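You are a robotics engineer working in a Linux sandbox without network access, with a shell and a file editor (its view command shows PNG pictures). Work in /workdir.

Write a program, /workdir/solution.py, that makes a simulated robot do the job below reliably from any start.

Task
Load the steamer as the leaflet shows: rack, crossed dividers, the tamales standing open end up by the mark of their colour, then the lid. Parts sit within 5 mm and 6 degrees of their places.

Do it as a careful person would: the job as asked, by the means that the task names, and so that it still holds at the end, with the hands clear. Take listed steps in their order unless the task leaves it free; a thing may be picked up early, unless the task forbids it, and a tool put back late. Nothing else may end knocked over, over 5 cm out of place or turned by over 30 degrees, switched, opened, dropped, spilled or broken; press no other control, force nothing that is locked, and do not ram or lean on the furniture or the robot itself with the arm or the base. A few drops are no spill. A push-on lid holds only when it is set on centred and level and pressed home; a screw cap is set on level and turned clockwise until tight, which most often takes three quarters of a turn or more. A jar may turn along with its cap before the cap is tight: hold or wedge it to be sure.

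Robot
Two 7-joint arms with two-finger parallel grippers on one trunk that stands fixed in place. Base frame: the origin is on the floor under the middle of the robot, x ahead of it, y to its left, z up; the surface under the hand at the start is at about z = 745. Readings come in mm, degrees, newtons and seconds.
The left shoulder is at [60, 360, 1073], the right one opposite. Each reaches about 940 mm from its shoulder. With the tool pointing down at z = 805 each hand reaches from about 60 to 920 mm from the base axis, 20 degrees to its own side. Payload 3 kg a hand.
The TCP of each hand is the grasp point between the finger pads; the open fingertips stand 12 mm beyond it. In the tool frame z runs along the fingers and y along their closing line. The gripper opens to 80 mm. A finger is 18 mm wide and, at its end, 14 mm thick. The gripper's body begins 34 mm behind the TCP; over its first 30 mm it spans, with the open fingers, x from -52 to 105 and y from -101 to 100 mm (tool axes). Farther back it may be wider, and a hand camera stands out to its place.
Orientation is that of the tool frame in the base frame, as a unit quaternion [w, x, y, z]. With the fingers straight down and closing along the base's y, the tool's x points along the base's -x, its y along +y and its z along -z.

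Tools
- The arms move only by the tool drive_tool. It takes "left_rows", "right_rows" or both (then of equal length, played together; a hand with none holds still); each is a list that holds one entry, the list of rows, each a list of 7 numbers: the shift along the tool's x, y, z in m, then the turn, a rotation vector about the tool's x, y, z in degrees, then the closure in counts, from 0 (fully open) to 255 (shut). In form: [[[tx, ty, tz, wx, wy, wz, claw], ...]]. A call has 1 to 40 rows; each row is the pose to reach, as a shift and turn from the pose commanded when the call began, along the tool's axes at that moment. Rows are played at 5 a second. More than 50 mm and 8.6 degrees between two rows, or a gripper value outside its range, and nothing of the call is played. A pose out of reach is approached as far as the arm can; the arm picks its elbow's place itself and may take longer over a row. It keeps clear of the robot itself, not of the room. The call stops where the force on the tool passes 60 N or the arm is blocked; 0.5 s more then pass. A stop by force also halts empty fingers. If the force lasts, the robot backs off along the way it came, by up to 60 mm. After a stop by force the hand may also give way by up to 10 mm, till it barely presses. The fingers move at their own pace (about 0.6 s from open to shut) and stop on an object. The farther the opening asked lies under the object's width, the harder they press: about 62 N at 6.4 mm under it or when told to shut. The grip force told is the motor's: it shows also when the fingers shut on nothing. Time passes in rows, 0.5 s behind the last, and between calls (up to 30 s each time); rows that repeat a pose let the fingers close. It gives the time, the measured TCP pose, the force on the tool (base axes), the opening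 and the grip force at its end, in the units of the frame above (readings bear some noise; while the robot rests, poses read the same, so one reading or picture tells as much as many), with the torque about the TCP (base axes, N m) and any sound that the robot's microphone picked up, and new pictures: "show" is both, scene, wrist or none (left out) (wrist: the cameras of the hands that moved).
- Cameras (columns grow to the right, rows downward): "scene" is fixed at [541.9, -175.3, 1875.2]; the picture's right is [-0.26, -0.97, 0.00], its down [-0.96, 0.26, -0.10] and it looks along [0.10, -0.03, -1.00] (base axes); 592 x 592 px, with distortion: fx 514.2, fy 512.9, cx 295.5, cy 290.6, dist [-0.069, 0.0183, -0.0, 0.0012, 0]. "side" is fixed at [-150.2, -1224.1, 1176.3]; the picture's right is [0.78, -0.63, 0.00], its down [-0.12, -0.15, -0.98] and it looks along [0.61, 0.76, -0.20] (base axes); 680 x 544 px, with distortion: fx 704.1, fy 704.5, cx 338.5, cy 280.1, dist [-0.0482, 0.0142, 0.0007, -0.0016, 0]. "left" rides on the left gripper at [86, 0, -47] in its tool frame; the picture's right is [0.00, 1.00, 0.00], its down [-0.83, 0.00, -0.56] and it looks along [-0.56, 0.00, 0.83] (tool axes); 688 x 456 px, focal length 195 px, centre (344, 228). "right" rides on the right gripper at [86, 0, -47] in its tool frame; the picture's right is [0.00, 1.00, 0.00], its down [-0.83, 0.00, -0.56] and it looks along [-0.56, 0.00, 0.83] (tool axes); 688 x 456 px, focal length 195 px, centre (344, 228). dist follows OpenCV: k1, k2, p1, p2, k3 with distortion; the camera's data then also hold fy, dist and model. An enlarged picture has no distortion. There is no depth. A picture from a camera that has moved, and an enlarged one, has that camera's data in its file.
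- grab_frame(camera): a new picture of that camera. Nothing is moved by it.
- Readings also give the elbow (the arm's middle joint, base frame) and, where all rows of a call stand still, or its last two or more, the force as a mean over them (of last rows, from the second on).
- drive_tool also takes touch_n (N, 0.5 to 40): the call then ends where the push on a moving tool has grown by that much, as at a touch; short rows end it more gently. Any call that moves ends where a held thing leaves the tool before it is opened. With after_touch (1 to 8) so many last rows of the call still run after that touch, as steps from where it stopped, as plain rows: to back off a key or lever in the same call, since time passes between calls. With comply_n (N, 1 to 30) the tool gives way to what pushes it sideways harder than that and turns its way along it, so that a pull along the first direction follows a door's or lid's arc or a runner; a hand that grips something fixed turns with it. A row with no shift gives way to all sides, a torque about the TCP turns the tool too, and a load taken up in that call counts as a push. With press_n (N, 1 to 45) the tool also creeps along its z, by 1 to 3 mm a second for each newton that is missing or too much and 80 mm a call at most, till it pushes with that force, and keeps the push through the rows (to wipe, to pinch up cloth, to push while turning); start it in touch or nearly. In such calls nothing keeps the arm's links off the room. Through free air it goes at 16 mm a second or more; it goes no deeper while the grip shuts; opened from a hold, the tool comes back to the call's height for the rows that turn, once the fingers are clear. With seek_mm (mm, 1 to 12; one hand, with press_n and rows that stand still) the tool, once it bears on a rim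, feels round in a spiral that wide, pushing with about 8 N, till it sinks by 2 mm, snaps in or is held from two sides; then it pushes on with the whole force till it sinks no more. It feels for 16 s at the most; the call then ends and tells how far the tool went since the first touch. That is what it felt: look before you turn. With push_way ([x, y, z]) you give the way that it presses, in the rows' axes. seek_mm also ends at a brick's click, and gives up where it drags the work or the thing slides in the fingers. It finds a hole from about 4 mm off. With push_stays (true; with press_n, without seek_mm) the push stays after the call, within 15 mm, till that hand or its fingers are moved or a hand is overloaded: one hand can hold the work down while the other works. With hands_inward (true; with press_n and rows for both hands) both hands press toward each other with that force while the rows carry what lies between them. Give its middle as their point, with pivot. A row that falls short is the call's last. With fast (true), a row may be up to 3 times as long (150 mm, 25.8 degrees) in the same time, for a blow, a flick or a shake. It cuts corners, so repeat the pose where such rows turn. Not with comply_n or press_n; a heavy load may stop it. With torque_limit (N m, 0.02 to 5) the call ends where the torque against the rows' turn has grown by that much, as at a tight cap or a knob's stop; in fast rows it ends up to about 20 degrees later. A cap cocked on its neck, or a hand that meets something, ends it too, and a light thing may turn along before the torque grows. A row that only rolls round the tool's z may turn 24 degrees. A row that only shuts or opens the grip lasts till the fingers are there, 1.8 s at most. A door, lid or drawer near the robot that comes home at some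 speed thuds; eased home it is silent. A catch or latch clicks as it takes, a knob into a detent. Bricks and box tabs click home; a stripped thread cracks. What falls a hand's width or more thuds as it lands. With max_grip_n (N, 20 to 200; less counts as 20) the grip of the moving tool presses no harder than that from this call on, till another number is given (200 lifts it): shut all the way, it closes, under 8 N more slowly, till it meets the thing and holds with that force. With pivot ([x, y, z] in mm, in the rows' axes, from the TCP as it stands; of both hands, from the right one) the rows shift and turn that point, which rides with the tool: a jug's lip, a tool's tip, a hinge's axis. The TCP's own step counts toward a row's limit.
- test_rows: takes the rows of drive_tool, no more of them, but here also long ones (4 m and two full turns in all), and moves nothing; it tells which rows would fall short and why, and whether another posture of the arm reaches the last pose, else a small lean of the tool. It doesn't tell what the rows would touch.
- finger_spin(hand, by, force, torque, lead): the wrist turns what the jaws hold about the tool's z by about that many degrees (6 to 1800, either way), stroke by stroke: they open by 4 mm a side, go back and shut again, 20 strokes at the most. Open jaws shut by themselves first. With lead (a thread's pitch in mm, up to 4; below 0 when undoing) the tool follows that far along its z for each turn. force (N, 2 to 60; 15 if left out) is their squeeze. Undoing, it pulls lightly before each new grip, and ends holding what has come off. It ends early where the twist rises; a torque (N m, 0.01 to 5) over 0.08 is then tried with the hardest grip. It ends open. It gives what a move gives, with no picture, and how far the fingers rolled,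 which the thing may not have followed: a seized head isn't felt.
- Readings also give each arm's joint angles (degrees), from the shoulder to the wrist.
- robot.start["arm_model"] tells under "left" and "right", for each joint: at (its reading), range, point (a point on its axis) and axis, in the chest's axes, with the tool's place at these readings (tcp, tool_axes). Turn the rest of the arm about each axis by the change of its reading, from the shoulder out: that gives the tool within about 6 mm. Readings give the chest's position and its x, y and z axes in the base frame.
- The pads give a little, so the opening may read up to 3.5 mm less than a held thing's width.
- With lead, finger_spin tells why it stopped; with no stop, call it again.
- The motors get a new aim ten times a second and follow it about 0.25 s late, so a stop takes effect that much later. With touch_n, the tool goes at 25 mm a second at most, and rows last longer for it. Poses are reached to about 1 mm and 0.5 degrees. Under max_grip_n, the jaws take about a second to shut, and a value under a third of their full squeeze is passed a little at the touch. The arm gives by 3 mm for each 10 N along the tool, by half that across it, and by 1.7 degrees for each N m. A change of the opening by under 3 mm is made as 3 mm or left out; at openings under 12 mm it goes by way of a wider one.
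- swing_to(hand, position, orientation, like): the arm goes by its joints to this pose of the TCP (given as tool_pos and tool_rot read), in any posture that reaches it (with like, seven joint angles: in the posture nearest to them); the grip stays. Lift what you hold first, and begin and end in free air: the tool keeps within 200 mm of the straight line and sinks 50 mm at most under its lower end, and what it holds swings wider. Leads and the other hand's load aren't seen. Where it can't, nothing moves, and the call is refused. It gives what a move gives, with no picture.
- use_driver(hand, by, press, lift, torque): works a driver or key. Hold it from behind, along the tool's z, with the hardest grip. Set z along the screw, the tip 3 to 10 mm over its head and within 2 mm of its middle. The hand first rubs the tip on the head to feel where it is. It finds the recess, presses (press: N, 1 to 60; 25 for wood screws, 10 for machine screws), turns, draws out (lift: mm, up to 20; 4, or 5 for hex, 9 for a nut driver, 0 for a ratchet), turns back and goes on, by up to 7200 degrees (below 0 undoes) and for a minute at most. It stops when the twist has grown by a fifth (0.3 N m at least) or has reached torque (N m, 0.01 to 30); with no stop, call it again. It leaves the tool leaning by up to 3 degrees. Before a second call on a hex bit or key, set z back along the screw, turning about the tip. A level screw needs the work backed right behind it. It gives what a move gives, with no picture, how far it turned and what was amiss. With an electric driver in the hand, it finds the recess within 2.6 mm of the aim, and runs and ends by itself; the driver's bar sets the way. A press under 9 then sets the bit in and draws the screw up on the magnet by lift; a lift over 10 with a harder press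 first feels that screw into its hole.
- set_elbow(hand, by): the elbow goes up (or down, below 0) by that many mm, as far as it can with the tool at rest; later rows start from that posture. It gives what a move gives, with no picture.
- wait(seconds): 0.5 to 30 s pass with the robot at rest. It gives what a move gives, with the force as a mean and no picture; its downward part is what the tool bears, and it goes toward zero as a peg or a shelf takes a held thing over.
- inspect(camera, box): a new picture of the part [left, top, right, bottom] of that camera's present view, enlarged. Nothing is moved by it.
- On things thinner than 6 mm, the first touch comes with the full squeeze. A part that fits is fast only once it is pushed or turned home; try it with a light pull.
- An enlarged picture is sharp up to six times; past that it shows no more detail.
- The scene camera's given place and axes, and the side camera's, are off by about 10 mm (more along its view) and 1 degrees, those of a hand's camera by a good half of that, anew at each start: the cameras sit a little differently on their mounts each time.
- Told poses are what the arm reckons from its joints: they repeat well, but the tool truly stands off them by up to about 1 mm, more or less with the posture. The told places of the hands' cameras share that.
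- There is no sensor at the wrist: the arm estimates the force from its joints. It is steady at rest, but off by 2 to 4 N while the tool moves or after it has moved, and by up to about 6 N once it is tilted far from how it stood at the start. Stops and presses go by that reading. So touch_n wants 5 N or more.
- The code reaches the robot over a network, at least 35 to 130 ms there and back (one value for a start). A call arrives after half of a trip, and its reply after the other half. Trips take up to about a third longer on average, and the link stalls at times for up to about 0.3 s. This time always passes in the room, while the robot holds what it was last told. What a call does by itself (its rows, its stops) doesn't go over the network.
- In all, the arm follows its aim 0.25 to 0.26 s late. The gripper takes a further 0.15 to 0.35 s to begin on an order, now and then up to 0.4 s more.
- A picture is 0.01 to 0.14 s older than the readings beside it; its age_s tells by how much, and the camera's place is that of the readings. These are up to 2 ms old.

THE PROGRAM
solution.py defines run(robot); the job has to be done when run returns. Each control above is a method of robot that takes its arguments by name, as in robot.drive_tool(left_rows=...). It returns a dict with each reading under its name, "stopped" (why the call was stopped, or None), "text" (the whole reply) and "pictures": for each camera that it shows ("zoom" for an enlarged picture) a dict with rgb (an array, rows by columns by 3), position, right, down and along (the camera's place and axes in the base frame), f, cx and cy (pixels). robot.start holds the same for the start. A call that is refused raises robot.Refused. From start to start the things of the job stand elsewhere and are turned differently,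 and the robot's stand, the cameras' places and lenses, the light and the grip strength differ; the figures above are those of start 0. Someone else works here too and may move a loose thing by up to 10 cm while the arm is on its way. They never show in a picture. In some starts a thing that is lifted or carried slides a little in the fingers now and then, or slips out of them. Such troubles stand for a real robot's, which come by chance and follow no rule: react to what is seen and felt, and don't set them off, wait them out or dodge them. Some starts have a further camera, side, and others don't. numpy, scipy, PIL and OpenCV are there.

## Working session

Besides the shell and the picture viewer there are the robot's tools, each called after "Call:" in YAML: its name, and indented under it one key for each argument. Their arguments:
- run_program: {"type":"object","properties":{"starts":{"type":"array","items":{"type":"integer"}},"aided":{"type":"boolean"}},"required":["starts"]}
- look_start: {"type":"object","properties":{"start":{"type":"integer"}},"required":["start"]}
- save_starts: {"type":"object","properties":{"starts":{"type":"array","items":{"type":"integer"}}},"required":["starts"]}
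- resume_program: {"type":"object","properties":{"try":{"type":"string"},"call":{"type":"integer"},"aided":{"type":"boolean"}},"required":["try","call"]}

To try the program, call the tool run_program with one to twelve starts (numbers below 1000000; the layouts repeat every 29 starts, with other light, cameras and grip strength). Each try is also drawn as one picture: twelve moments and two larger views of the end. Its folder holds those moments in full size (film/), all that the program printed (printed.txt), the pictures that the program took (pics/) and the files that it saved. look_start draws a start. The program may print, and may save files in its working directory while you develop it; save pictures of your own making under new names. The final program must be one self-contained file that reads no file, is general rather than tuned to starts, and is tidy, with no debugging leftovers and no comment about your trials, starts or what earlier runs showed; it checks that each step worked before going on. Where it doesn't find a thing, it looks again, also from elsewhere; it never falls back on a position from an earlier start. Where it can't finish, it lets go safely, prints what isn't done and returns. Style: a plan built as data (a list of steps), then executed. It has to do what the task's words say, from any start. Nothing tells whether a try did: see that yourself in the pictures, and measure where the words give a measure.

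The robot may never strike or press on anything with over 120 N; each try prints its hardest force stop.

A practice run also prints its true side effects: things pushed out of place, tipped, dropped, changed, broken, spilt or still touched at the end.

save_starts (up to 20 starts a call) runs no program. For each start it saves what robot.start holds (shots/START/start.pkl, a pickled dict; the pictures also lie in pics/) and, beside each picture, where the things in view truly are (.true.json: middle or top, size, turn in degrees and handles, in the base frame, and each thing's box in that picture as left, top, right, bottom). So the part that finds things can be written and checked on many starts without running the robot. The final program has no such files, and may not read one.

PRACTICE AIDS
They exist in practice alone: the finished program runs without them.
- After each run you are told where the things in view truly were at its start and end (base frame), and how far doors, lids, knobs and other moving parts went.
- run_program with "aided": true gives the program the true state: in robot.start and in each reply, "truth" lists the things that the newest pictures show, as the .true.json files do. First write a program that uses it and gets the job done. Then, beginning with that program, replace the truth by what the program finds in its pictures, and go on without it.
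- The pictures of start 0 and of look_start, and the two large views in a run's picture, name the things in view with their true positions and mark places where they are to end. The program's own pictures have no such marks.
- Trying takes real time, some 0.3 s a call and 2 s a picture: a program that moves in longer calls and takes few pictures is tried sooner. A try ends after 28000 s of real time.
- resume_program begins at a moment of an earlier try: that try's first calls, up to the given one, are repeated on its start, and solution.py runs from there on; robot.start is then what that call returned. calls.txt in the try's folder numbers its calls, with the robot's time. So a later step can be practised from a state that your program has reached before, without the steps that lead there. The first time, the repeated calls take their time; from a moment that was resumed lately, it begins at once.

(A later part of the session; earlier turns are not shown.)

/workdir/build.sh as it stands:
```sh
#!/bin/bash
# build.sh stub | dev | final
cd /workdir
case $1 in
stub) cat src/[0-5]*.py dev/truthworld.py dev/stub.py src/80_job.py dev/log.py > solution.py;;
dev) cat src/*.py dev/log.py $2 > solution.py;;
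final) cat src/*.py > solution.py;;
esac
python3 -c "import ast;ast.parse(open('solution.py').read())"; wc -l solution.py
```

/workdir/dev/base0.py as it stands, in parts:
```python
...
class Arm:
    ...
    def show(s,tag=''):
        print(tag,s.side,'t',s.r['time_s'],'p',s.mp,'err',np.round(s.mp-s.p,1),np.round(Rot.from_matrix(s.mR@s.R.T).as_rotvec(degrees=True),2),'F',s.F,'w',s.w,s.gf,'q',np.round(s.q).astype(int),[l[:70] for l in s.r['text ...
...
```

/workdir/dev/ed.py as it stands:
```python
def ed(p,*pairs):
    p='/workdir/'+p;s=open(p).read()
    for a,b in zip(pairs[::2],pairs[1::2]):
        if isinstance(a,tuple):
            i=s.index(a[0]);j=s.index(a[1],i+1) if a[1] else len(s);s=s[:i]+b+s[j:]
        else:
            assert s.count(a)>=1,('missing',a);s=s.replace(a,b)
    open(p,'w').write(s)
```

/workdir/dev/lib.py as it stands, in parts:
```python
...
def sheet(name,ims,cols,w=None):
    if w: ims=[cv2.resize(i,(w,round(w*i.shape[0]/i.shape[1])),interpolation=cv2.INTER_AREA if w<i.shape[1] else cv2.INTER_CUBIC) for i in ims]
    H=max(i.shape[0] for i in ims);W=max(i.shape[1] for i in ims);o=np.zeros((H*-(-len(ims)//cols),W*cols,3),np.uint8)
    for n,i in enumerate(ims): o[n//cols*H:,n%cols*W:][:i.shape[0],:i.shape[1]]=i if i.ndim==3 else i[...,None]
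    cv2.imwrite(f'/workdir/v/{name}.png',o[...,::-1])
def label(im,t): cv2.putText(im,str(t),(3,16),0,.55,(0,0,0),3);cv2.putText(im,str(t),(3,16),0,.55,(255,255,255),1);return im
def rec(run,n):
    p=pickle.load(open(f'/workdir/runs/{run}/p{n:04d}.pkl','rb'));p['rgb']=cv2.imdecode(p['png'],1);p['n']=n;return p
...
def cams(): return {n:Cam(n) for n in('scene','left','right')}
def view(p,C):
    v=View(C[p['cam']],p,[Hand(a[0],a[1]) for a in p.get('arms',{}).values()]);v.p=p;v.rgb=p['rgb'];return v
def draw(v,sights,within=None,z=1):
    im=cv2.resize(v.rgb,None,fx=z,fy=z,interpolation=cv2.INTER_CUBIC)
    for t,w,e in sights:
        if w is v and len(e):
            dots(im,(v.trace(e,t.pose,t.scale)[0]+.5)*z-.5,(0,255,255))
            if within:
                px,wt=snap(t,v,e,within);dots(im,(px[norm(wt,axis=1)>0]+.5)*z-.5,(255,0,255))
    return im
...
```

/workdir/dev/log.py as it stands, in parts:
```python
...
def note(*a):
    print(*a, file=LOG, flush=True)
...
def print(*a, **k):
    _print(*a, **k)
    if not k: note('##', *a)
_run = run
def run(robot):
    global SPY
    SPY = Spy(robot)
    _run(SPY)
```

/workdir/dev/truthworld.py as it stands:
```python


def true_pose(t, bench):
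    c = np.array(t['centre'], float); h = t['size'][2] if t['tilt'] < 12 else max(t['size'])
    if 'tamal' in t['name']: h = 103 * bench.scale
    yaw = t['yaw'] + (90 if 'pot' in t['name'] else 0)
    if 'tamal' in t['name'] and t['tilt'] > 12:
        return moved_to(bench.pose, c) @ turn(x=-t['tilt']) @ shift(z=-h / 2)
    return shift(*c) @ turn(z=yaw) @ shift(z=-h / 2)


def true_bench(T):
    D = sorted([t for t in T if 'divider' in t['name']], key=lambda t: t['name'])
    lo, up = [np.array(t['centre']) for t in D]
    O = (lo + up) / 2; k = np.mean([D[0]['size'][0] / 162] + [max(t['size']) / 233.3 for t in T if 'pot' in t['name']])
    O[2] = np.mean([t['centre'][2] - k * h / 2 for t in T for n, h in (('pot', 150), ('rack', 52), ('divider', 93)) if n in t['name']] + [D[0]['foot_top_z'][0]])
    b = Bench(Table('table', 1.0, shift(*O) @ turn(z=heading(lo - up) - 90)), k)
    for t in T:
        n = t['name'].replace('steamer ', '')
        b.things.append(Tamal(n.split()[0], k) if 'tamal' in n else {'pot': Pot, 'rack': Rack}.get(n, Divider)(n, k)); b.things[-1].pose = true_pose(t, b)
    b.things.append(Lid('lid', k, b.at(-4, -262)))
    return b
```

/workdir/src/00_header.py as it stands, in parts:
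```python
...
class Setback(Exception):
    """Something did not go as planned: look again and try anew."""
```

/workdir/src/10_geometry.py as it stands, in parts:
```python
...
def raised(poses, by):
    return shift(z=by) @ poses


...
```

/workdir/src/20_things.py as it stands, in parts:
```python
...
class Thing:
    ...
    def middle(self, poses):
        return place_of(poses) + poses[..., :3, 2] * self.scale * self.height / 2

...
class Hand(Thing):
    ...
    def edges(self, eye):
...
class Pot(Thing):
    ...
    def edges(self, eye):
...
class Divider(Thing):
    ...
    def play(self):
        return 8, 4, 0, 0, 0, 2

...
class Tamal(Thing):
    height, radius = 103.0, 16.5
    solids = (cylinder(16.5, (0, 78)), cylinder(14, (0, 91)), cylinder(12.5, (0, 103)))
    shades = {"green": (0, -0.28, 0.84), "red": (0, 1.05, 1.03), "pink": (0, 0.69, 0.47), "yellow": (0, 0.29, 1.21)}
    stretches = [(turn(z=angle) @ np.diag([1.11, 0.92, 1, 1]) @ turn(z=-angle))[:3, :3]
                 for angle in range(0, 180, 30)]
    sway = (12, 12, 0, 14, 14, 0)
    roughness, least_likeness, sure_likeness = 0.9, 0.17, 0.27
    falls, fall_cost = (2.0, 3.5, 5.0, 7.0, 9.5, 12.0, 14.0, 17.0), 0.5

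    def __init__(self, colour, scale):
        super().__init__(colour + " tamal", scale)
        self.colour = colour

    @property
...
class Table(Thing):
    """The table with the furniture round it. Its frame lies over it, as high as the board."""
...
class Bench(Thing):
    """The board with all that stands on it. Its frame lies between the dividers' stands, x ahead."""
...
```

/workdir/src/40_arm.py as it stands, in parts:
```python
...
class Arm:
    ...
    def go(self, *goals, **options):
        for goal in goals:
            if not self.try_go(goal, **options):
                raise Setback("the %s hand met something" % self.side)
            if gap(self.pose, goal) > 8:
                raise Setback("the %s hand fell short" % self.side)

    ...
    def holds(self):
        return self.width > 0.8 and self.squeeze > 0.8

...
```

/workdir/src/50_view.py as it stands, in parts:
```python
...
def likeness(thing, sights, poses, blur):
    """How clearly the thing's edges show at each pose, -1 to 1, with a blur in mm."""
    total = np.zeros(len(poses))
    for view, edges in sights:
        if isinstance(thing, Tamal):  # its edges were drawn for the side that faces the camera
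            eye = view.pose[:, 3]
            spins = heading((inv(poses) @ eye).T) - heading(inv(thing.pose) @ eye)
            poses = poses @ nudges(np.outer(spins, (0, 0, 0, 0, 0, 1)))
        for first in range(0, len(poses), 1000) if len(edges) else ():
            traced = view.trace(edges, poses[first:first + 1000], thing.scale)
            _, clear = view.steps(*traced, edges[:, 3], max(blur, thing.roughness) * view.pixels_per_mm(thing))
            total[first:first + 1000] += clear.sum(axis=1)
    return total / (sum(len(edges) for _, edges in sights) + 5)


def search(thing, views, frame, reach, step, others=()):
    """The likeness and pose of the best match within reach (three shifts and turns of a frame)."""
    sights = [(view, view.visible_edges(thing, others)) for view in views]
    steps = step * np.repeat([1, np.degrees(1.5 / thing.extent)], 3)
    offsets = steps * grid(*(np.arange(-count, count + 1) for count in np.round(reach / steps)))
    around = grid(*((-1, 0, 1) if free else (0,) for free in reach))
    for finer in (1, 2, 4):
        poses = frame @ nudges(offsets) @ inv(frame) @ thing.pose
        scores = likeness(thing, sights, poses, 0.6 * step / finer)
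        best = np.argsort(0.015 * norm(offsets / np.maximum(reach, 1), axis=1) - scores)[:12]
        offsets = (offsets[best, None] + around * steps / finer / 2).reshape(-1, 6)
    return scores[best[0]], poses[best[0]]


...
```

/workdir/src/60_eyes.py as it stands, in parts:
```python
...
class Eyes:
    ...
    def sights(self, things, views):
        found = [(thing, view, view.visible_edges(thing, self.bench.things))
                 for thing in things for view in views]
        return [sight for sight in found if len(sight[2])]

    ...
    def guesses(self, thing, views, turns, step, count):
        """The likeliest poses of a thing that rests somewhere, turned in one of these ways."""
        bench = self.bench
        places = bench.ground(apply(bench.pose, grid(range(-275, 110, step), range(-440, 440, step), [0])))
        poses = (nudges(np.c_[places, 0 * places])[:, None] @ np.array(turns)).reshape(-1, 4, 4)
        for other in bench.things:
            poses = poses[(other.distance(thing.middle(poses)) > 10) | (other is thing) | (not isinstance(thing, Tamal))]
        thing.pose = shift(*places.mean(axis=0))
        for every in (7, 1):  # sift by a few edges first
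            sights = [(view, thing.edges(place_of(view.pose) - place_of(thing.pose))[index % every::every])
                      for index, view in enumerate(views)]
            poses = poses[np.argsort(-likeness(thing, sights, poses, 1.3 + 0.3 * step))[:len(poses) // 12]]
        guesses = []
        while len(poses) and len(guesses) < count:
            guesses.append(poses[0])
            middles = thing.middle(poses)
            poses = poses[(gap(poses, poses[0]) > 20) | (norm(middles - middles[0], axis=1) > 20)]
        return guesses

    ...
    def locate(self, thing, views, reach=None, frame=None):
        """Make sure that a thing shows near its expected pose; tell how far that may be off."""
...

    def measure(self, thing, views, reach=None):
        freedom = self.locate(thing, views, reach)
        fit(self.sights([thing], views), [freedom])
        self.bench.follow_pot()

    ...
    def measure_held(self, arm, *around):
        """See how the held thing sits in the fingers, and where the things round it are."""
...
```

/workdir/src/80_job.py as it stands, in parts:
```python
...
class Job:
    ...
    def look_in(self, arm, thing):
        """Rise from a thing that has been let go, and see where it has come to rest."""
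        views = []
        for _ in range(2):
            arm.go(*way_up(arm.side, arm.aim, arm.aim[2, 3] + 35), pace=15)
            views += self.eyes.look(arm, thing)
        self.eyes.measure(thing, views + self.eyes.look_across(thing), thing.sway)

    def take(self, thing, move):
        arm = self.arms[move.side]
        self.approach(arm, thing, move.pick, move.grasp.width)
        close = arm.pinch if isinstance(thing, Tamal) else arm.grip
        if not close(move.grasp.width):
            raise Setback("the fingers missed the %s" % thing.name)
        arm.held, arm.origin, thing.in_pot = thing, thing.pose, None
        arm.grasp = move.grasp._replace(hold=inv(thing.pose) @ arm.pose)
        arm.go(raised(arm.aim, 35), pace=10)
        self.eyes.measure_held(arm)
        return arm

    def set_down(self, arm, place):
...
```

```bash
cd /workdir/dev; python3 - <<'E'
from ed import ed
ed('src/50_view.py','    for view, edges in sights:\n','    for _, view, edges in sights:\n','for _, edges in sights) + 5','for _, _, edges in sights) + 5','sights = [(view, view.visible_edges','sights = [(thing, view, view.visible_edges')
ed('src/60_eyes.py','sights = [(view, thing.edges(','sights = [(thing, view, thing.edges(')
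ed('dev/log.py','''    _run(SPY)''','''    try: _run(SPY)
    except Exception as e:
        import traceback; note(traceback.format_exc()); print('CRASH', repr(e), [(f.name, f.lineno) for f in traceback.extract_tb(e.__traceback__)[-3:]])''')
E
cd ..; ./build.sh dev; grep -v match runs/029_start3/log.txt | cut -c1-150 | tail -32; wc dev/fake.py
```

```text
1581 solution.py
14 25.5 l travel tour survey [ 602.3    4.7 1027.7] F [-1.1  0.5  0.1] w 80.0 0.1 q [18 20 18 98 -7 62 37]
15 inspect left tour survey
16 27.8 l travel tour survey [ 717.2  151.8 1017.9] F [-0.3 -1.   1.6] w 80.0 0.0 q [ 8 28 12 88 -6 65 21]
17 inspect left tour survey
18 30.0 l travel tour survey [ 543.9  190.4 1018.3] F [ 0.7 -0.3  0.9] w 80.0 0.1 q [  6  -2  14 130   1  53  19]
19 inspect left tour survey
20 inspect left find_pads survey
21 33.1 l travel park park_all [ 349.1  377.6 1087.6] F [-0.2  0.9  0.2] w 80.0 0.0 q [  3 -64 -17 170   4  57 -52]
22 34.1 l lift_elbow travel park [ 349.5  376.7 1087.3] F [-0.4  0.1 -0.4] w 80.0 0.0 q [ -1 -63 -13 170  10  58 -56]
23 inspect scene look_down survey
24 inspect scene look_down survey
   measure rack err [ 0.9 -0.5 -1.6] lean 0.1/0
   measure lid ?
   measure lower divider err [0.8 1.  0.3] lean 0.1/2 yaw 0.2
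   measure upper divider err [ 1.4 -0.9  0.1] lean 0.1/2 yaw 0.4
   measure green tamal err [ 0.1 -0.2  0.7] lean 0.0/0
   measure red tamal err [-0.1  1.   0.3] lean 0.0/0
   measure pink tamal err [-0.6 -0.3  0.4] lean 0.0/0
   measure yellow tamal err [ 0.6 -0.9  0.3] lean 0.0/0
   measure green tamal err [ 0.2 -1.4  0.3] lean 0.0/0
   measure red tamal err [-0.4 -0.6  0.5] lean 0.0/0
   measure pink tamal err [-0.   1.5  0.3] lean 0.0/0
   measure yellow tamal err [-0.1  0.5  0.4] lean 0.0/0
   measure green tamal err [0.1 0.8 0.4] lean 0.0/0
   measure red tamal err [-0.2  1.4  0.3] lean 0.0/0
   measure pink tamal err [-0.3  0.6  0.3] lean 0.0/0
   measure yellow tamal err [ 0.1 -0.7  0.5] lean 0.0/0
== approach pot left lean 0
25 65.7 l open_to approach slide_pot [ 349.4  376.9 1087.3] F [-0.1 -0.2 -0.2] w 19.6 0.0 q [ -1 -63 -13 170  10  58 -56]
26 70.2 l travel approach slide_pot [ 644.  -120.9  970.4] F [ 0.6 -0.3  0.6] w 19.6 0.0 q [ 29  46  17  66 -13  70 -17]
27 inspect left approach slide_pot
   measure pot err [-0.1  0.5 -0.2] lean 0.2/0 yaw -0.0
  39  130 2972 dev/fake.py
```

Call:
run_program:
  starts: [3]
  aided: true

```text
start 3: the program ran to its end; ended at 507 s after 304 calls; force stops 0; side effects: none; picture: runs/030_start3/film.png
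truly, at the start (base frame, mm): steamer pot middle [720.0, -81.0, 840.0], turned -94.0 degrees; steamer rack middle [826.0, 174.0, 790.0], turned -91.0 degrees; lower divider middle [819.0, 48.0, 811.0], turned -1.0 degrees; upper divider middle [815.0, -225.0, 811.0], turned -1.0 degrees; green tamal middle [612.0, -408.0, 816.0], turned -91.0 degrees; green tamal middle [614.0, -270.0, 816.0], turned -91.0 degrees; green tamal middle [688.0, 163.0, 816.0], turned -91.0 degrees; red tamal middle [681.0, -340.0, 816.0], turned -91.0 degrees; red tamal middle [687.0, 94.0, 816.0], turned -91.0 degrees; red tamal middle [622.0, 233.0, 816.0], turned -91.0 degrees; pink tamal middle [682.0, -271.0, 816.0], turned -91.0 degrees; pink tamal middle [724.0, 310.0, 806.0], turned 142.0 degrees; pink tamal middle [621.0, 164.0, 816.0], turned -91.0 degrees; yellow tamal middle [706.0, -441.0, 816.0], turned -84.0 degrees; yellow tamal middle [613.0, -339.0, 816.0], turned -91.0 degrees; yellow tamal middle [620.0, 95.0, 816.0], turned -91.0 degrees
truly, at the end (base frame, mm): steamer pot middle [680.0, -103.0, 840.0], turned -95.0 degrees; steamer rack middle [682.0, -103.0, 794.0], turned 133.0 degrees; lower divider middle [680.0, -103.0, 842.0], turned -95.0 degrees; upper divider middle [680.0, -102.0, 842.0], turned -4.0 degrees; green tamal middle [696.0, -166.0, 847.0], turned 155.0 degrees; green tamal middle [739.0, -129.0, 847.0], turned -46.0 degrees; green tamal middle [704.0, -133.0, 847.0], turned 104.0 degrees; red tamal middle [681.0, -340.0, 816.0], turned -91.0 degrees; red tamal middle [687.0, 94.0, 816.0], turned -91.0 degrees; red tamal middle [622.0, 233.0, 816.0], turned -91.0 degrees; pink tamal middle [682.0, -271.0, 816.0], turned -91.0 degrees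; pink tamal middle [724.0, 310.0, 806.0], turned 142.0 degrees; pink tamal middle [621.0, 164.0, 816.0], turned -91.0 degrees; yellow tamal middle [706.0, -441.0, 816.0], turned -84.0 degrees; yellow tamal middle [613.0, -339.0, 816.0], turned -91.0 degrees; yellow tamal middle [620.0, 95.0, 816.0], turned -91.0 degrees
stand green tamal 3: no grasp brings the green tamal to its place
stand green tamal 3: the green tamal does not show
stand green tamal 3: the green tamal does not show
stand green tamal 3: the green tamal does not show
Not done: stand green tamal 3; stand red tamal 1; stand red tamal 2; stand red tamal 3; stand pink tamal 1; stand pink tamal 2; stand pink tamal 3; stand yellow tamal 1; stand yellow tamal 2; stand yellow tamal 3; put on the lid; clear the hands
```

```bash
cd /workdir; cat > dev/lg.sh <<'E'
#!/bin/bash
# lg.sh run : compact vision log
awk '/inspect/{n=$1} /^   match/{m=m" "$(NF-2)} /^   (measure|held)/{sub(/^ +/,"");print n,m,$0;m=""} /^(==|##)/{print m,$0;m=""} / (pinch|grip) /{x=$0;sub(/.* w /,"",x);sub(/ q .*/,"",x);print $1,$2,"close",x}' /workdir/runs/$1/log.txt | sed -E 's/ +/ /g;s/\[ /[/g;s/ \]/]/g;s/ tamal//;s/ divider//;s/measure /m /;s/ err//g;s/ lean / /g'
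E
chmod +x dev/lg.sh; dev/lg.sh 030_start3 | sed -n '17,95p'
```

```text
 == approach pot left 0
27 0.47 m pot [-0. 0.4 -0.4] 0.2/0 yaw -0.1
29 0.49 m pot [-0.2 0.4 -0.2] 0.2/0 yaw -0.1
31 0.49 m pot [-0.4 0.4 -0.] 0.4/0 yaw -0.0
34 78.0 close 3.8 60.1
41 0.50 m pot [0.4 0.2 -0.3] 0.2/0 yaw 0.3
 == approach rack left 0
45 0.66 m rack [-0.2 -0.1 -0.7] 0.1/0
47 0.68 m rack [-0.1 -0.2 -0.6] 0.0/0
49 0.69 m rack [0. -0.2 -0.4] 0.1/0
51 99.3 close 14.2 59.7
54 0.53 held [-0.4 0.1 29.5] rack [0.3 0. 0.4] 0.1/0
59 0.45 0.58 held [-0.4 -0.1 29.8] rack [0.1 0.5 -0.8] 0.2/0 inpot [-1. -0.1 203.3] pot [0.7 0.3 -0.1] 0.2/0 yaw 0.2
63 0.47 0.60 held [-0.4 0.1 30.] rack [-0.5 0.3 -0.6] 0.6/1 inpot [-0.5 -0.2 189.4] pot [0.7 0. 0.] 0.2/0 yaw 0.2
71 0.63 m rack [0.4 0.9 -1.2] 0.2/0 inpot [2.7 1.2 29.8]
 == approach lower left 10
74 0.32 m lower [1.4 1.6 0.2] 0.1/2 yaw 0.1
76 0.33 m lower [2.1 1.6 0.3] 0.1/2 yaw 0.1
78 0.33 m lower [3.4 1.5 0.6] 0.1/2 yaw 0.0
82 140.3 close 2.0 60.2
85 0.25 held [-8.7 1.3 50.7] lower [7. 1.5 -1.1] 2.6/1 yaw 0.0
90 0.28 0.61 held [-0.9 0.3 47.7] lower [0.9 1.3 0.4] 2.9/3 yaw 0.3 inpot [-1.2 7.5 226.4] pot [0.4 0.3 -0.] 0.2/0 yaw 0.2
95 0.40 0.62 held [-1.4 0. 46.7] lower [0.2 1. 1.4] 0.0/1 yaw 0.4 inpot [-0.3 -1. 211.3] pot [0.7 0.6 0.1] 0.2/0 yaw 0.2
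109 0.54 m lower [1.9 2.2 -0.2] 2.1/0 yaw 0.1 inpot [2.1 0.8 78.7]
 == approach upper right 0
115 0.38 m upper [1.8 0.7 0.2] 0.2/2 yaw 0.1
117 0.37 m upper [2.6 0.7 0.3] 0.3/2 yaw 0.1
119 0.34 m upper [3.1 0.6 0.4] 0.4/2 yaw 0.1
121 197.3 close 2.1 60.4
124 0.31 held [-12.3 0.1 46.3] upper [1.9 0.1 0.8] 0.6/0 yaw 0.1
129 0.36 0.57 held [-10.7 -0.3 45.4] upper [0.9 -0.4 0.9] 0.9/1 yaw 0.1 inpot [-2.1 1.3 224.9] pot [0.9 -1.2 0.1] 0.1/0 yaw 0.3
137 0.40 0.54 held [-11.1 -0.7 44.5] upper [0.9 -0.6 2.1] 0.4/0 yaw 0.0 inpot [-0. -0.5 210.8] pot [0.7 -1.3 0.3] 0.1/0 yaw 0.4
151 0.64 m upper [1. -0.1 -0.1] 1.1/0 yaw -0.2 inpot [0.1 2.2 78.6]
 == approach green right 5
155 0.41 m green [1.6 0.5 0.7] 0.0/0
157 0.42 m green [1.4 0.6 0.8] 0.0/0
159 0.41 m green [1.4 0.6 0.9] 0.0/0
161 251.9 close 25.2 9.9
164 0.41 held [-3.9 0.2 54.6] green [0.6 0.6 0.1] 0.3/1
168 0.48 0.50 held [-3.7 -0.2 54.2] green [0.1 0.6 1.3] 0.5/1 inpot [62.1 -22.8 230.4] pot [0.7 0.6 0.1] 0.1/0 yaw 0.3
176 0.46 0.50 held [-3.7 -0.2 53.8] green [0.4 1. 0.6] 0.0/1 inpot [62.4 -21.1 215.8] pot [0.6 0.4 0.] 0.1/0 yaw 0.3
185 0.35 m green [-1.3 1.8 -0.9] 1.1/0 inpot [58.9 -19.8 83.3]
 == approach green right 5
189 0.51 m green [1.2 -0.4 0.2] 0.0/0
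191 0.52 m green [1.3 -0.4 0.3] 0.0/0
193 0.52 m green [1.3 -0.4 0.4] 0.1/0
198 297.4 close 25.2 10.0
201 0.44 held [3.9 -0.2 54.4] green [0.3 -0.2 1.] 1.5/0
205 0.52 0.54 held [3.7 -0.2 54.6] green [-0.1 -0.6 0.5] 0.5/2 inpot [20.7 -62.2 229.8] pot [-0.1 0.3 -0.1] 0.2/0 yaw 0.3
212 0.52 0.52 held [3.8 -0.3 54.3] green [-0.4 -0.9 0.6] 0.3/1 inpot [20.3 -61.4 215.8] pot [0.1 0.2 -0.1] 0.2/0 yaw 0.3
224 0.22 m green [1.1 -1. -1.] 2.0/0 inpot [22.2 -62.6 83.3]
 == approach green right 15
229 0.43 m green [0.5 0.8 0.3] 0.0/0
231 0.43 m green [0.4 0.6 0.4] 0.0/0
233 0.42 m green [0.5 0.5 0.5] 0.0/0
235 350.9 close 25.2 9.9
238 0.49 held [-13.7 0. 53.4] green [-0.1 -0.2 0.2] 0.3/0
242 0.44 0.52 held [-12.6 -0.1 52.3] green [1.1 -0.4 0.9] 0.3/1 inpot [23.7 -26.8 230.3] pot [1.2 -0.7 -0.2] 0.2/0 yaw 0.4
245 0.43 0.50 held [-13.1 0. 52.9] green [0.7 -0.3 0.9] 0.3/1 inpot [26.2 -26.7 214.4] pot [1.3 -0.6 -0.5] 0.1/0 yaw 0.3
253 0.29 m green [-5.3 1.9 -1.4] 3.7/0 inpot [19.5 -26. 83.2]
 ## stand green 3: no grasp brings the green tamal to its place
272 0.65 0.65 m pot [0.5 -0.8 -0.3] 0.1/0 yaw 0.3
272 0.63 0.63 m lid ?
272 0.38 0.38 m red [0.5 0.3 0.5] 0.0/0
272 0.40 0.40 m pink [-0.2 -0.6 0.6] 0.1/0
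272 0.49 0.49 m yellow [0.7 -0.9 0.5] 0.1/0
272 0.40 0.40 m red [0. -1. 0.7] 0.1/0
272 0.36 0.36 m pink [0.9 1. 0.2] 0.1/0
272 0.40 0.40 m yellow [0.4 0. 0.5] 0.0/0
 0.20 0.08 0.10 0.10 ## stand green 3: the green tamal does not show
288 0.64 0.64 m pot [0.5 -0.7 -0.1] 0.1/0 yaw 0.4
288 0.63 0.63 m lid ?
288 0.39 0.39 m red [0.3 0.1 0.6] 0.1/0
288 0.40 0.40 m pink [-0.3 -0.3 0.8] 0.1/0
288 0.48 0.48 m yellow [0.7 -0.8 0.8] 0.1/0
288 0.40 0.40 m red [-0.2 -0.9 0.9] 0.1/0
288 0.37 0.37 m pink [0.8 0.8 0.3] 0.1/0
288 0.43 0.43 m yellow [0.2 0.2 0.7] 0.1/0
 0.09 0.05 0.10 0.10 ## stand green 3: the green tamal does not show
```

```bash
cd /workdir/dev; export OMP_NUM_THREADS=1; cat >> lib.py <<'E'
def state(p):
    C=cams()
    for k,(a,b) in p['corr'].items(): C[k].pose,C[k].cast=a,b
    bp,k,T=p['bench'];b=Bench(Table('table',1.,bp),k)
    for n,pose,ip,st in T:
        t=Tamal(n.split()[0],k) if 'tamal' in n else {'pot':Pot,'rack':Rack,'lid':Lid}.get(n,Divider)(n,k);t.pose,t.in_pot,t.stretch=pose,ip,st;b.things.append(t)
    E=Eyes.__new__(Eyes);E.bench=b;E.cameras=C;E.arms={}
    return E
def tpose(t,truth,b):
    c=[x for x in truth or [] if x['name'].endswith(t.name)]
    return c and min(c,key=lambda x:norm(x['centre']-t.middle(t.pose)))
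E
cat > show.py <<'E'
# show.py name run cols width n... : pictures with the focus thing (as believed at that time)
from lib import *
ims=[]
for n in sys.argv[5:]:
    p=rec(sys.argv[2],int(n));E=state(p);v=view(p,E.cameras);t=E.bench.things[p['focus']]
    ims.append(label(draw(v,E.sights([t],[v])),n))
sheet(sys.argv[1],ims,int(sys.argv[3]),int(sys.argv[4]))
E
grep inspect ../runs/030_start3/log.txt | awk '$1>70&&$1<126||$1>246&&$1<256{printf "%s:%s ",$1,$3}'; python3 show.py b4 030_start3 3 560 250 252 253 74 78 84 85 115 119
```

```text
71:right 74:left 76:left 78:left 84:left 85:right 89:left 90:right 94:left 95:right 106:left 108:left 109:right 115:right 117:right 119:right 123:right 124:left 250:right 252:right 253:left 
```

View /workdir/v/b4.png

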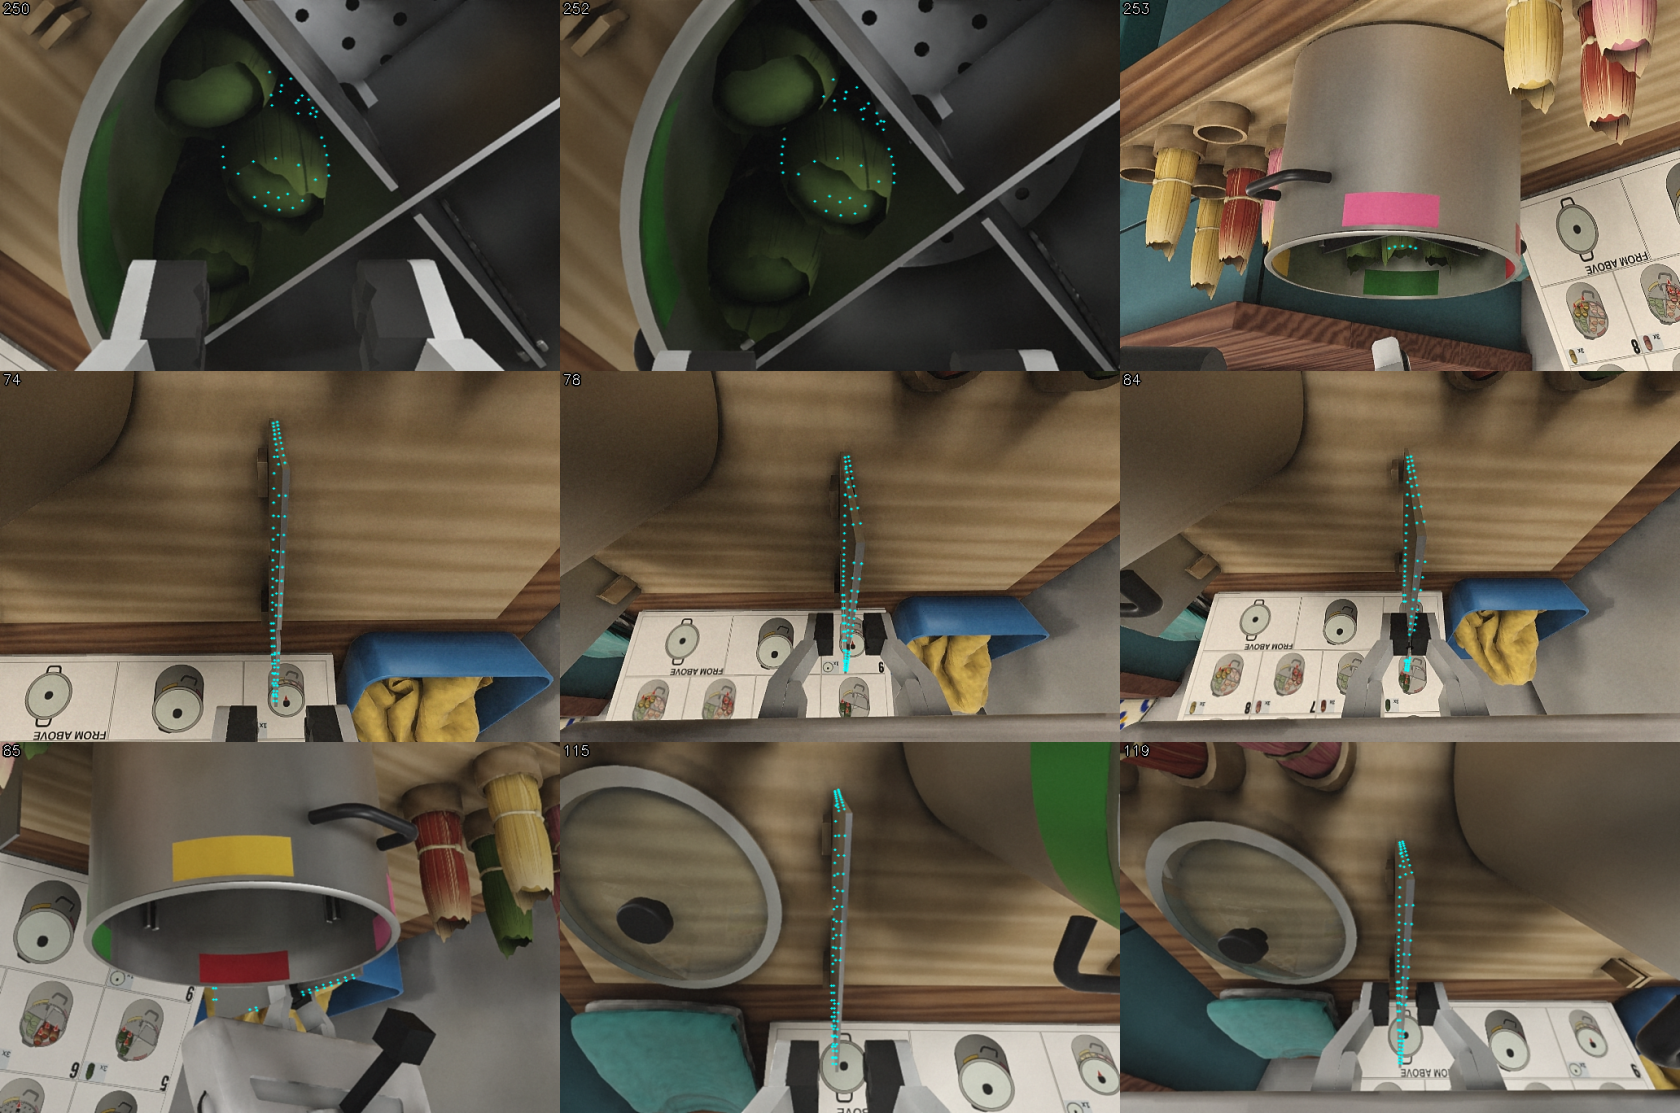

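```bash
cd /workdir/dev; python3 - <<'E'
from ed import ed
ed('src/20_things.py','sway = (12, 12, 0, 14, 14, 0)','sway, tolerance = (0, 0, 0, 16, 16, 0), (8, 8)','        return 8, 4, 0, 0, 0, 2','        return 6, 4, 0, 3, 0, 2')
ed('src/60_eyes.py','''    def measure(self, thing, views, reach=None):
        freedom = self.locate(thing, views, reach)''','''    def measure(self, thing, views, reach=None, frame=None):
        freedom = self.locate(thing, views, reach, frame)''')
ed('src/80_job.py','thing.sway)','thing.sway, thing.pose)','''        arm.go(raised(arm.aim, 35), pace=10)
        self.eyes.measure_held(arm)
''','''        arm.go(raised(arm.aim, 35), pace=10)
        if not arm.holds():
            raise Setback("the %s has slipped out" % thing.name)
''')
E
cat > x2.py <<'E'

_look_in = Job.look_in
def _li(self, arm, thing):
    thing.least_likeness = -1; _look_in(self, arm, thing); del thing.least_likeness
Job.look_in = _li
E
cd ..; ./build.sh dev dev/x2.py
```

```text
1587 solution.py
```

Call:
run_program:
  starts: [3,5,7,36,61,30]
  aided: true

```text
start 3: the simulator could not run this start; take another

start 5: the simulator could not run this start; take another

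start 7: the program ran to its end; ended at 541 s after 307 calls; force stops 0; side effects: none; picture: runs/031_start7/film.png
truly, at the start (base frame, mm): steamer pot middle [773.0, -39.0, 828.0], turned -90.0 degrees; steamer rack middle [852.0, 235.0, 776.0], turned -90.0 degrees; lower divider middle [847.0, 104.0, 798.0], turned 0.0 degrees; upper divider middle [849.0, -182.0, 798.0], turned 0.0 degrees; green tamal middle [672.0, -401.0, 803.0], turned 136.0 degrees; green tamal middle [642.0, -229.0, 803.0], turned -90.0 degrees; green tamal middle [709.0, 222.0, 803.0], turned -90.0 degrees; red tamal middle [712.0, -301.0, 803.0], turned -90.0 degrees; red tamal middle [710.0, 150.0, 803.0], turned -90.0 degrees; red tamal middle [639.0, 293.0, 803.0], turned -90.0 degrees; pink tamal middle [712.0, -229.0, 803.0], turned -90.0 degrees; pink tamal middle [707.0, 334.0, 803.0], turned -178.0 degrees; pink tamal middle [639.0, 221.0, 803.0], turned -90.0 degrees; yellow tamal middle [766.0, -425.0, 803.0], turned -106.0 degrees; yellow tamal middle [642.0, -301.0, 803.0], turned -90.0 degrees; yellow tamal middle [640.0, 150.0, 803.0], turned -90.0 degrees
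truly, at the end (base frame, mm): steamer pot middle [707.0, -37.0, 828.0], turned -89.0 degrees; steamer rack middle [706.0, -34.0, 780.0], turned -170.0 degrees; lower divider middle [707.0, -37.0, 830.0], turned -89.0 degrees; upper divider middle [707.0, -38.0, 830.0], turned -179.0 degrees; green tamal middle [729.0, -101.0, 835.0], turned 106.0 degrees; green tamal middle [772.0, -57.0, 835.0], turned -120.0 degrees; green tamal middle [736.0, -64.0, 835.0], turned -90.0 degrees; red tamal middle [746.0, 19.0, 835.0], turned -30.0 degrees; red tamal middle [710.0, 150.0, 803.0], turned -90.0 degrees; red tamal middle [639.0, 293.0, 803.0], turned -90.0 degrees; pink tamal middle [711.0, -229.0, 803.0], turned -90.0 degrees; pink tamal middle [706.0, 333.0, 803.0], turned -178.0 degrees; pink tamal middle [639.0, 221.0, 803.0], turned -90.0 degrees; yellow tamal middle [766.0, -425.0, 803.0], turned -106.0 degrees; yellow tamal middle [642.0, -301.0, 803.0], turned -90.0 degrees; yellow tamal middle [640.0, 150.0, 803.0], turned -90.0 degrees
  ! 255 right travel set_down [-0.6  1.5  2.9] ['stopped in row 10 (right hand): the held thing lef']
stand red tamal 1: the right hand met something
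stand red tamal 1: the red tamal does not show
stand red tamal 1: the red tamal does not show
stand red tamal 1: the red tamal does not show
Not done: stand red tamal 1; stand red tamal 2; stand red tamal 3; stand pink tamal 1; stand pink tamal 2; stand pink tamal 3; stand yellow tamal 1; stand yellow tamal 2; stand yellow tamal 3; put on the lid; clear the hands

start 36: the program ran to its end; ended at 673 s after 350 calls; force stops 0; side effects: ts tamal yellow0 broken; picture: runs/031_start36/film.png
truly, at the start (base frame, mm): steamer pot middle [773.0, -39.0, 828.0], turned -90.0 degrees; steamer rack middle [852.0, 235.0, 776.0], turned -90.0 degrees; lower divider middle [847.0, 104.0, 798.0], turned 0.0 degrees; upper divider middle [849.0, -182.0, 798.0], turned 0.0 degrees; green tamal middle [672.0, -401.0, 803.0], turned 136.0 degrees; green tamal middle [642.0, -229.0, 803.0], turned -90.0 degrees; green tamal middle [709.0, 222.0, 803.0], turned -90.0 degrees; red tamal middle [712.0, -301.0, 803.0], turned -90.0 degrees; red tamal middle [710.0, 150.0, 803.0], turned -90.0 degrees; red tamal middle [639.0, 293.0, 803.0], turned -90.0 degrees; pink tamal middle [712.0, -229.0, 803.0], turned -90.0 degrees; pink tamal middle [707.0, 334.0, 803.0], turned -178.0 degrees; pink tamal middle [639.0, 221.0, 803.0], turned -90.0 degrees; yellow tamal middle [766.0, -425.0, 803.0], turned -106.0 degrees; yellow tamal middle [642.0, -301.0, 803.0], turned -90.0 degrees; yellow tamal middle [640.0, 150.0, 803.0], turned -90.0 degrees
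truly, at the end (base frame, mm): steamer pot middle [705.0, -39.0, 828.0], turned -89.0 degrees; steamer rack middle [706.0, -36.0, 780.0], turned -160.0 degrees; lower divider middle [705.0, -38.0, 830.0], turned -89.0 degrees; upper divider middle [706.0, -39.0, 830.0], turned -179.0 degrees; green tamal middle [728.0, -103.0, 835.0], turned 177.0 degrees; green tamal middle [770.0, -59.0, 835.0], turned -48.0 degrees; green tamal middle [734.0, -66.0, 835.0], turned -89.0 degrees; red tamal middle [712.0, -301.0, 803.0], turned -90.0 degrees; red tamal middle [710.0, 150.0, 803.0], turned -90.0 degrees; red tamal middle [639.0, 293.0, 803.0], turned -90.0 degrees; pink tamal middle [712.0, -229.0, 803.0], turned -90.0 degrees; pink tamal middle [707.0, 333.0, 803.0], turned -178.0 degrees; pink tamal middle [639.0, 221.0, 803.0], turned -90.0 degrees; yellow tamal middle [768.0, -425.0, 803.0], turned -109.0 degrees; yellow tamal middle [642.0, -301.0, 803.0], turned -90.0 degrees; yellow tamal middle [640.0, 150.0, 803.0], turned -90.0 degrees
stand green tamal 3: the green tamal has moved
  ! 286 right lower set_down [-0.4  0.7 -2.2] ['stopped in row 12 (right hand): the force on the t']
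stand green tamal 3: the green tamal does not go down
  ! 310 right lower set_down [-0.5 -0.1 -3.2] ['stopped in row 12 (right hand): the force on the t']
stand green tamal 3: the green tamal does not go down
  ! 339 right lower set_down [-0.9  1.  -1.8] ['stopped in row 12 (right hand): the force on the t']
stand green tamal 3: the green tamal does not go down
Not done: stand green tamal 3; stand red tamal 1; stand red tamal 2; stand red tamal 3; stand pink tamal 1; stand pink tamal 2; stand pink tamal 3; stand yellow tamal 1; stand yellow tamal 2; stand yellow tamal 3; put on the lid; clear the hands

start 61: the program ran to its end; ended at 469 s after 252 calls; force stops 0; side effects: ts tamal green0 broken; ts tamal green1 broken; picture: runs/031_start61/film.png
truly, at the start (base frame, mm): steamer pot middle [720.0, -81.0, 840.0], turned -94.0 degrees; steamer rack middle [826.0, 174.0, 790.0], turned -91.0 degrees; lower divider middle [819.0, 48.0, 811.0], turned -1.0 degrees; upper divider middle [815.0, -225.0, 811.0], turned -1.0 degrees; green tamal middle [612.0, -408.0, 816.0], turned -91.0 degrees; green tamal middle [614.0, -270.0, 816.0], turned -91.0 degrees; green tamal middle [688.0, 163.0, 816.0], turned -91.0 degrees; red tamal middle [681.0, -340.0, 816.0], turned -91.0 degrees; red tamal middle [687.0, 94.0, 816.0], turned -91.0 degrees; red tamal middle [622.0, 233.0, 816.0], turned -91.0 degrees; pink tamal middle [682.0, -271.0, 816.0], turned -91.0 degrees; pink tamal middle [724.0, 310.0, 806.0], turned 142.0 degrees; pink tamal middle [621.0, 164.0, 816.0], turned -91.0 degrees; yellow tamal middle [706.0, -441.0, 816.0], turned -84.0 degrees; yellow tamal middle [613.0, -339.0, 816.0], turned -91.0 degrees; yellow tamal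 middle [620.0, 95.0, 816.0], turned -91.0 degrees
truly, at the end (base frame, mm): steamer pot middle [679.0, -87.0, 840.0], turned -93.0 degrees; steamer rack middle [681.0, -88.0, 794.0], turned 116.0 degrees; lower divider middle [678.0, -88.0, 842.0], turned -93.0 degrees; upper divider middle [678.0, -88.0, 842.0], turned 177.0 degrees; green tamal middle [613.0, -407.0, 816.0], turned -92.0 degrees; green tamal middle [615.0, -269.0, 816.0], turned -91.0 degrees; green tamal middle [688.0, 163.0, 816.0], turned -91.0 degrees; red tamal middle [681.0, -340.0, 816.0], turned -91.0 degrees; red tamal middle [687.0, 94.0, 816.0], turned -91.0 degrees; red tamal middle [622.0, 233.0, 816.0], turned -91.0 degrees; pink tamal middle [682.0, -271.0, 816.0], turned -91.0 degrees; pink tamal middle [724.0, 310.0, 806.0], turned 142.0 degrees; pink tamal middle [621.0, 164.0, 816.0], turned -91.0 degrees; yellow tamal middle [706.0, -441.0, 816.0], turned -84.0 degrees; yellow tamal middle [613.0, -339.0, 816.0], turned -91.0 degrees; yellow tamal middle [620.0, 95.0, 816.0], turned -91.0 degrees
  ! 152 right pinch take [0.4 0.  0.4] ['stopped in row 2 (right hand): the held thing left']
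stand green tamal 1: the green tamal has slipped out
  ! 185 right pinch take [ 0.7  0.8 -0.9] ['stopped in row 2 (right hand): the held thing left']
stand green tamal 1: the green tamal has slipped out
stand green tamal 1: the fingers missed the green tamal
  ! 247 right pinch take [ 0. -1. -2.] ['stopped in row 2 (right hand): the held thing left']
stand green tamal 1: the green tamal has slipped out
Not done: stand green tamal 1; stand green tamal 2; stand green tamal 3; stand red tamal 1; stand red tamal 2; stand red tamal 3; stand pink tamal 1; stand pink tamal 2; stand pink tamal 3; stand yellow tamal 1; stand yellow tamal 2; stand yellow tamal 3; put on the lid; clear the hands

start 30: the simulator could not run this start; take another
```

```bash
cd /workdir; ls -d runs/031*; ls runs/031_start3 2>/dev/null| tail -3; for s in 7 36 61; do echo $s; dev/lg.sh 031_start$s | grep close | tr '\n' ';'; echo; done; dev/lg.sh 031_start7 | sed -n '21,200p' | grep -v -E "^(27[0-9]|28[0-9]|29[0-9]|30[0-9]) " | cut -c1-170; grep -E "^25[0-9] " runs/031_start7/log.txt | cut -c1-250
```

```text
runs/031_start3
runs/031_start30
runs/031_start36
runs/031_start5
runs/031_start61
runs/031_start7
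pics
printed.txt
solution.py
7
34 52.3 close 4.1 21.0;51 81.0 close 15.1 20.3;86 136.0 close 2.3 20.7;119 198.1 close 2.3 21.2;154 267.5 close 25.7 2.4;181 310.6 close 26.1 2.8;219 369.8 close 25.7 2.2;252 425.8 close 25.8 1.9;
36
32 50.5 close 4.1 53.4;50 80.2 close 14.4 54.4;83 133.6 close 1.9 53.7;115 196.2 close 2.2 54.0;151 270.8 close 25.5 7.0;179 316.5 close 25.5 5.7;213 373.4 close 25.2 6.1;272 501.4 close 25.5 9.6;
61
34 50.1 close 3.7 45.9;52 77.7 close 14.3 46.3;84 129.1 close 2.0 46.2;120 195.3 close 2.0 46.3;152 258.0 close 18.4 19.4;## ! close ## ! 152 right pinch take [0.4 0. 0.4] ['stopped in row 2 (right hand): the held thing left'];185 326.1 close 18.7 21.0;## ! close ## ! 185 right pinch take [0.7 0.8 -0.9] ['stopped in row 2 (right hand): the held thing left'];217 390.1 close 24.8 0.1;247 459.5 close 18.4 19.3;## ! close ## ! 247 right pinch take [0. -1. -2.] ['stopped in row 2 (right hand): the held thing left'];
34 52.3 close 4.1 21.0
41 0.52 m pot [-0.1 0.1 -0.4] 0.3/0 yaw -0.3
 == approach rack left 6
45 0.60 m rack [-0.1 -0.2 0.2] 0.2/0
47 0.65 m rack [-0.2 -0.1 0.1] 0.2/0
49 0.66 m rack [-0.2 -0.1 0.] 0.1/0
51 81.0 close 15.1 20.3
57 0.52 0.53 held [-2.3 0.4 31.1] rack [0. 0.3 0.5] 0.6/0 inpot [-0.9 0.9 211.7] pot [-0.4 -0.4 -0.3] 0.2/0 yaw -0.4
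62 0.54 0.56 held [-2.6 0.4 30.8] rack [-1.1 0. -0.1] 0.1/0 inpot [-0.6 0.6 198.1] pot [-0.5 -0.4 -0.3] 0.0/0 yaw -0.5
75 0.64 m rack [-0.6 0.2 -0.2] 0.1/0 inpot [-1. 3.6 31.9]
 == approach lower left 10
80 0.46 m lower [1. 0.4 1.2] 2.4/2 yaw 0.3
82 0.44 m lower [1.1 0.4 1.3] 2.4/2 yaw 0.3
84 0.43 m lower [0.8 0.5 1.4] 2.4/2 yaw 0.3
86 136.0 close 2.3 20.7
92 0.45 0.59 held [-4.1 0.5 49.5] lower [0.5 0.7 1.2] 0.4/0 yaw -0.4 inpot [-0.8 0.5 232.8] pot [0.3 0.1 0.2] 0.0/0 yaw -0.3
98 0.45 0.58 held [-4. 0.6 49.5] lower [0.3 0.1 2.] 0.3/0 yaw -0.5 inpot [0. -0.1 219.3] pot [0.4 0.1 0.6] 0.0/0 yaw -0.4
107 0.56 m lower [-1.1 -0.2 1.3] 1.3/0 yaw -0.5 inpot [-1.4 -0.3 82.6]
 == approach upper right 5
113 0.41 m upper [-0.6 -1.2 1.2] 0.6/2 yaw 0.3
115 0.42 m upper [-2.3 -1.3 1.2] 0.5/2 yaw 0.3
117 0.40 m upper [-3.8 -1.2 1.3] 0.7/2 yaw 0.2
119 198.1 close 2.3 21.2
125 0.41 0.55 held [-12.8 -0.5 49.2] upper [-0.8 0.2 2.9] 0.3/0 yaw 0.4 inpot [-2.8 -0.6 232.7] pot [-0. -0.4 1.] 0.1/0 yaw -0.3
130 0.44 0.55 held [-12.7 -0.5 48.3] upper [-1. 0.6 2.4] 0.3/0 yaw -0.2 inpot [0. -0.4 218.8] pot [-0.1 -0.4 1.4] 0.1/0 yaw -0.3
144 0.62 m upper [-0.7 0.6 2.6] 0.3/0 yaw -0.3 inpot [-0.6 -0. 83.]
 == approach green right 5
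148 0.48 m green [-1.5 -0.2 1.7] 0.0/0
150 0.49 m green [-1.5 -0.2 1.7] 0.1/0
152 0.50 m green [-1.6 -0.2 1.8] 0.1/0
154 267.5 close 25.7 2.4
160 0.49 0.58 held [3. 0.1 56.6] green [-0.6 -0.8 2.6] 1.2/1 inpot [65.6 -22.6 236.4] pot [-0.4 -0.4 0.9] 0.1/0 yaw -0.2
163 0.48 0.57 held [3.2 0.1 56.7] green [-0.8 -0.2 2.2] 0.4/0 inpot [64.5 -22.1 222.4] pot [-0.5 -0.2 0.6] 0.1/0 yaw -0.3
171 0.19 m green [0.8 0.1 0.] 2.2/0 inpot [66. -20.5 86.2]
 == approach green right 5
175 0.45 m green [-0.3 0.9 1.3] 0.0/0
177 0.47 m green [-0.3 0.9 1.3] 0.0/0
179 0.47 m green [-0.3 0.9 1.3] 0.0/0
181 310.6 close 26.1 2.8
187 0.44 0.57 held [2.7 -0.3 56.5] green [-0.5 -1.1 1.3] 0.8/0 inpot [21.5 -65.2 237.4] pot [-0.7 -0.5 0.6] 0.1/0 yaw -0.2
194 0.42 0.56 held [2.6 -0.2 56.5] green [-0.3 -0.7 1.1] 0.2/0 inpot [21.9 -64.9 223.3] pot [-0.9 -0.3 0.6] 0.1/0 yaw -0.3
202 0.15 m green [-0.2 -0.4 0.1] 0.3/0 inpot [21.9 -64.4 86.2]
 == approach green left 25
209 0.35 m green [-0.4 -0.1 1.4] 0.0/0
211 0.36 m green [-0.4 -0. 1.4] 0.0/0
213 0.35 m green [0.3 -1. 1.5] 0.1/0
219 369.8 close 25.7 2.2
225 0.39 0.57 held [-23. 0.1 52.4] green [-1.1 -1.1 2.] 0.9/1 inpot [26.3 -27.6 237.] pot [-0.7 -1.2 0.7] 0.1/0 yaw -0.3
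228 0.39 0.56 held [-23.9 0.1 52.4] green [-1.6 -1.7 1.1] 0.4/0 inpot [26.8 -27.9 223.2] pot [-0.6 -1.6 0.6] 0.2/0 yaw -0.4
240 0.12 m green [-0.9 0.2 -0.1] 1.0/0 inpot [28.4 -25.6 86.1]
 == approach red right 5
246 0.38 m red [-1.1 0.2 1.5] 0.0/0
248 0.40 m red [-1.1 0.2 1.6] 0.0/0
250 0.41 m red [-1.3 0.2 1.7] 0.1/0
252 425.8 close 25.8 1.9
 ## ! 255 right travel set_down [-0.6 1.5 2.9] ['stopped in row 10 (right hand): the held thing lef']
 ## stand red 1: the right hand met something
 0.01 0.15 0.17 0.17 ## stand red 1: the red tamal does not show
 0.15 0.16 0.16 0.16 ## stand red 1: the red tamal does not show
 0.13 0.13 0.13 0.13 ## stand red 1: the red tamal does not show
 ## Not done: stand red 1; stand red tamal 2; stand red tamal 3; stand pink tamal 1; stand pink tamal 2; stand pink tamal 3; stand yellow tamal 1; stand yellow tamal 2; s
250 inspect right approach take
251 424.2 r settle approach take [ 710.  -300.6  861.5] F [ 0.5 -1.2  4.1] w 41.7 0.0 q [ 18  32 -13 108  14  36 -24]
252 425.8 r pinch take [ 710.  -300.7  861.4] F [ 0.6 -1.5  4.1] w 25.8 1.9 q [ 18  32 -13 108  14  36 -24]
253 427.8 r take [ 709.7 -300.9  896.5] F [ 0.2 -0.4  1.1] w 25.8 2.2 q [ 20  29 -16 108  14  40 -24]
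254 430.2 r rise travel set_down [ 710.  -301.  1044.6] F [-1.2  0.5  1.1] w 25.7 2.2 q [ 21  17 -18 101   8  57 -20]
255 433.1 r travel set_down [ 726.2    4.3 1044.1] F [-0.6  1.5  2.9] w 24.7 0.1 q [ 30  40  -4  65   6  72 -41] stopped in row 10 (right hand): the held thing left the tool; the commanded pose is now the measured one
256 434.3 r open_to release withdraw [ 726.3    4.2 1044.2] F [-0.7  1.9  3.1] w 31.7 0.1 q [ 30  40  -4  65   6  72 -41]
257 438.7 r travel park park_all [ 350.1 -378.  1088.4] F [-1.   2.2  0.4] w 31.7 0.1 q [  6 -67 -19 171  -2  55 -39]
258 439.9 r lift_elbow travel park [ 350.  -378.2 1088.4] F [-1.1  1.5  0.9] w 31.7 0.1 q [  1 -66 -14 171   4  55 -44]
259 441.8 r open_to park park_all [ 350.  -378.1 1088.4] F [-1.2  1.5  1. ] w 80.0 0.1 q [  1 -66 -14 171   4  55 -44]
```

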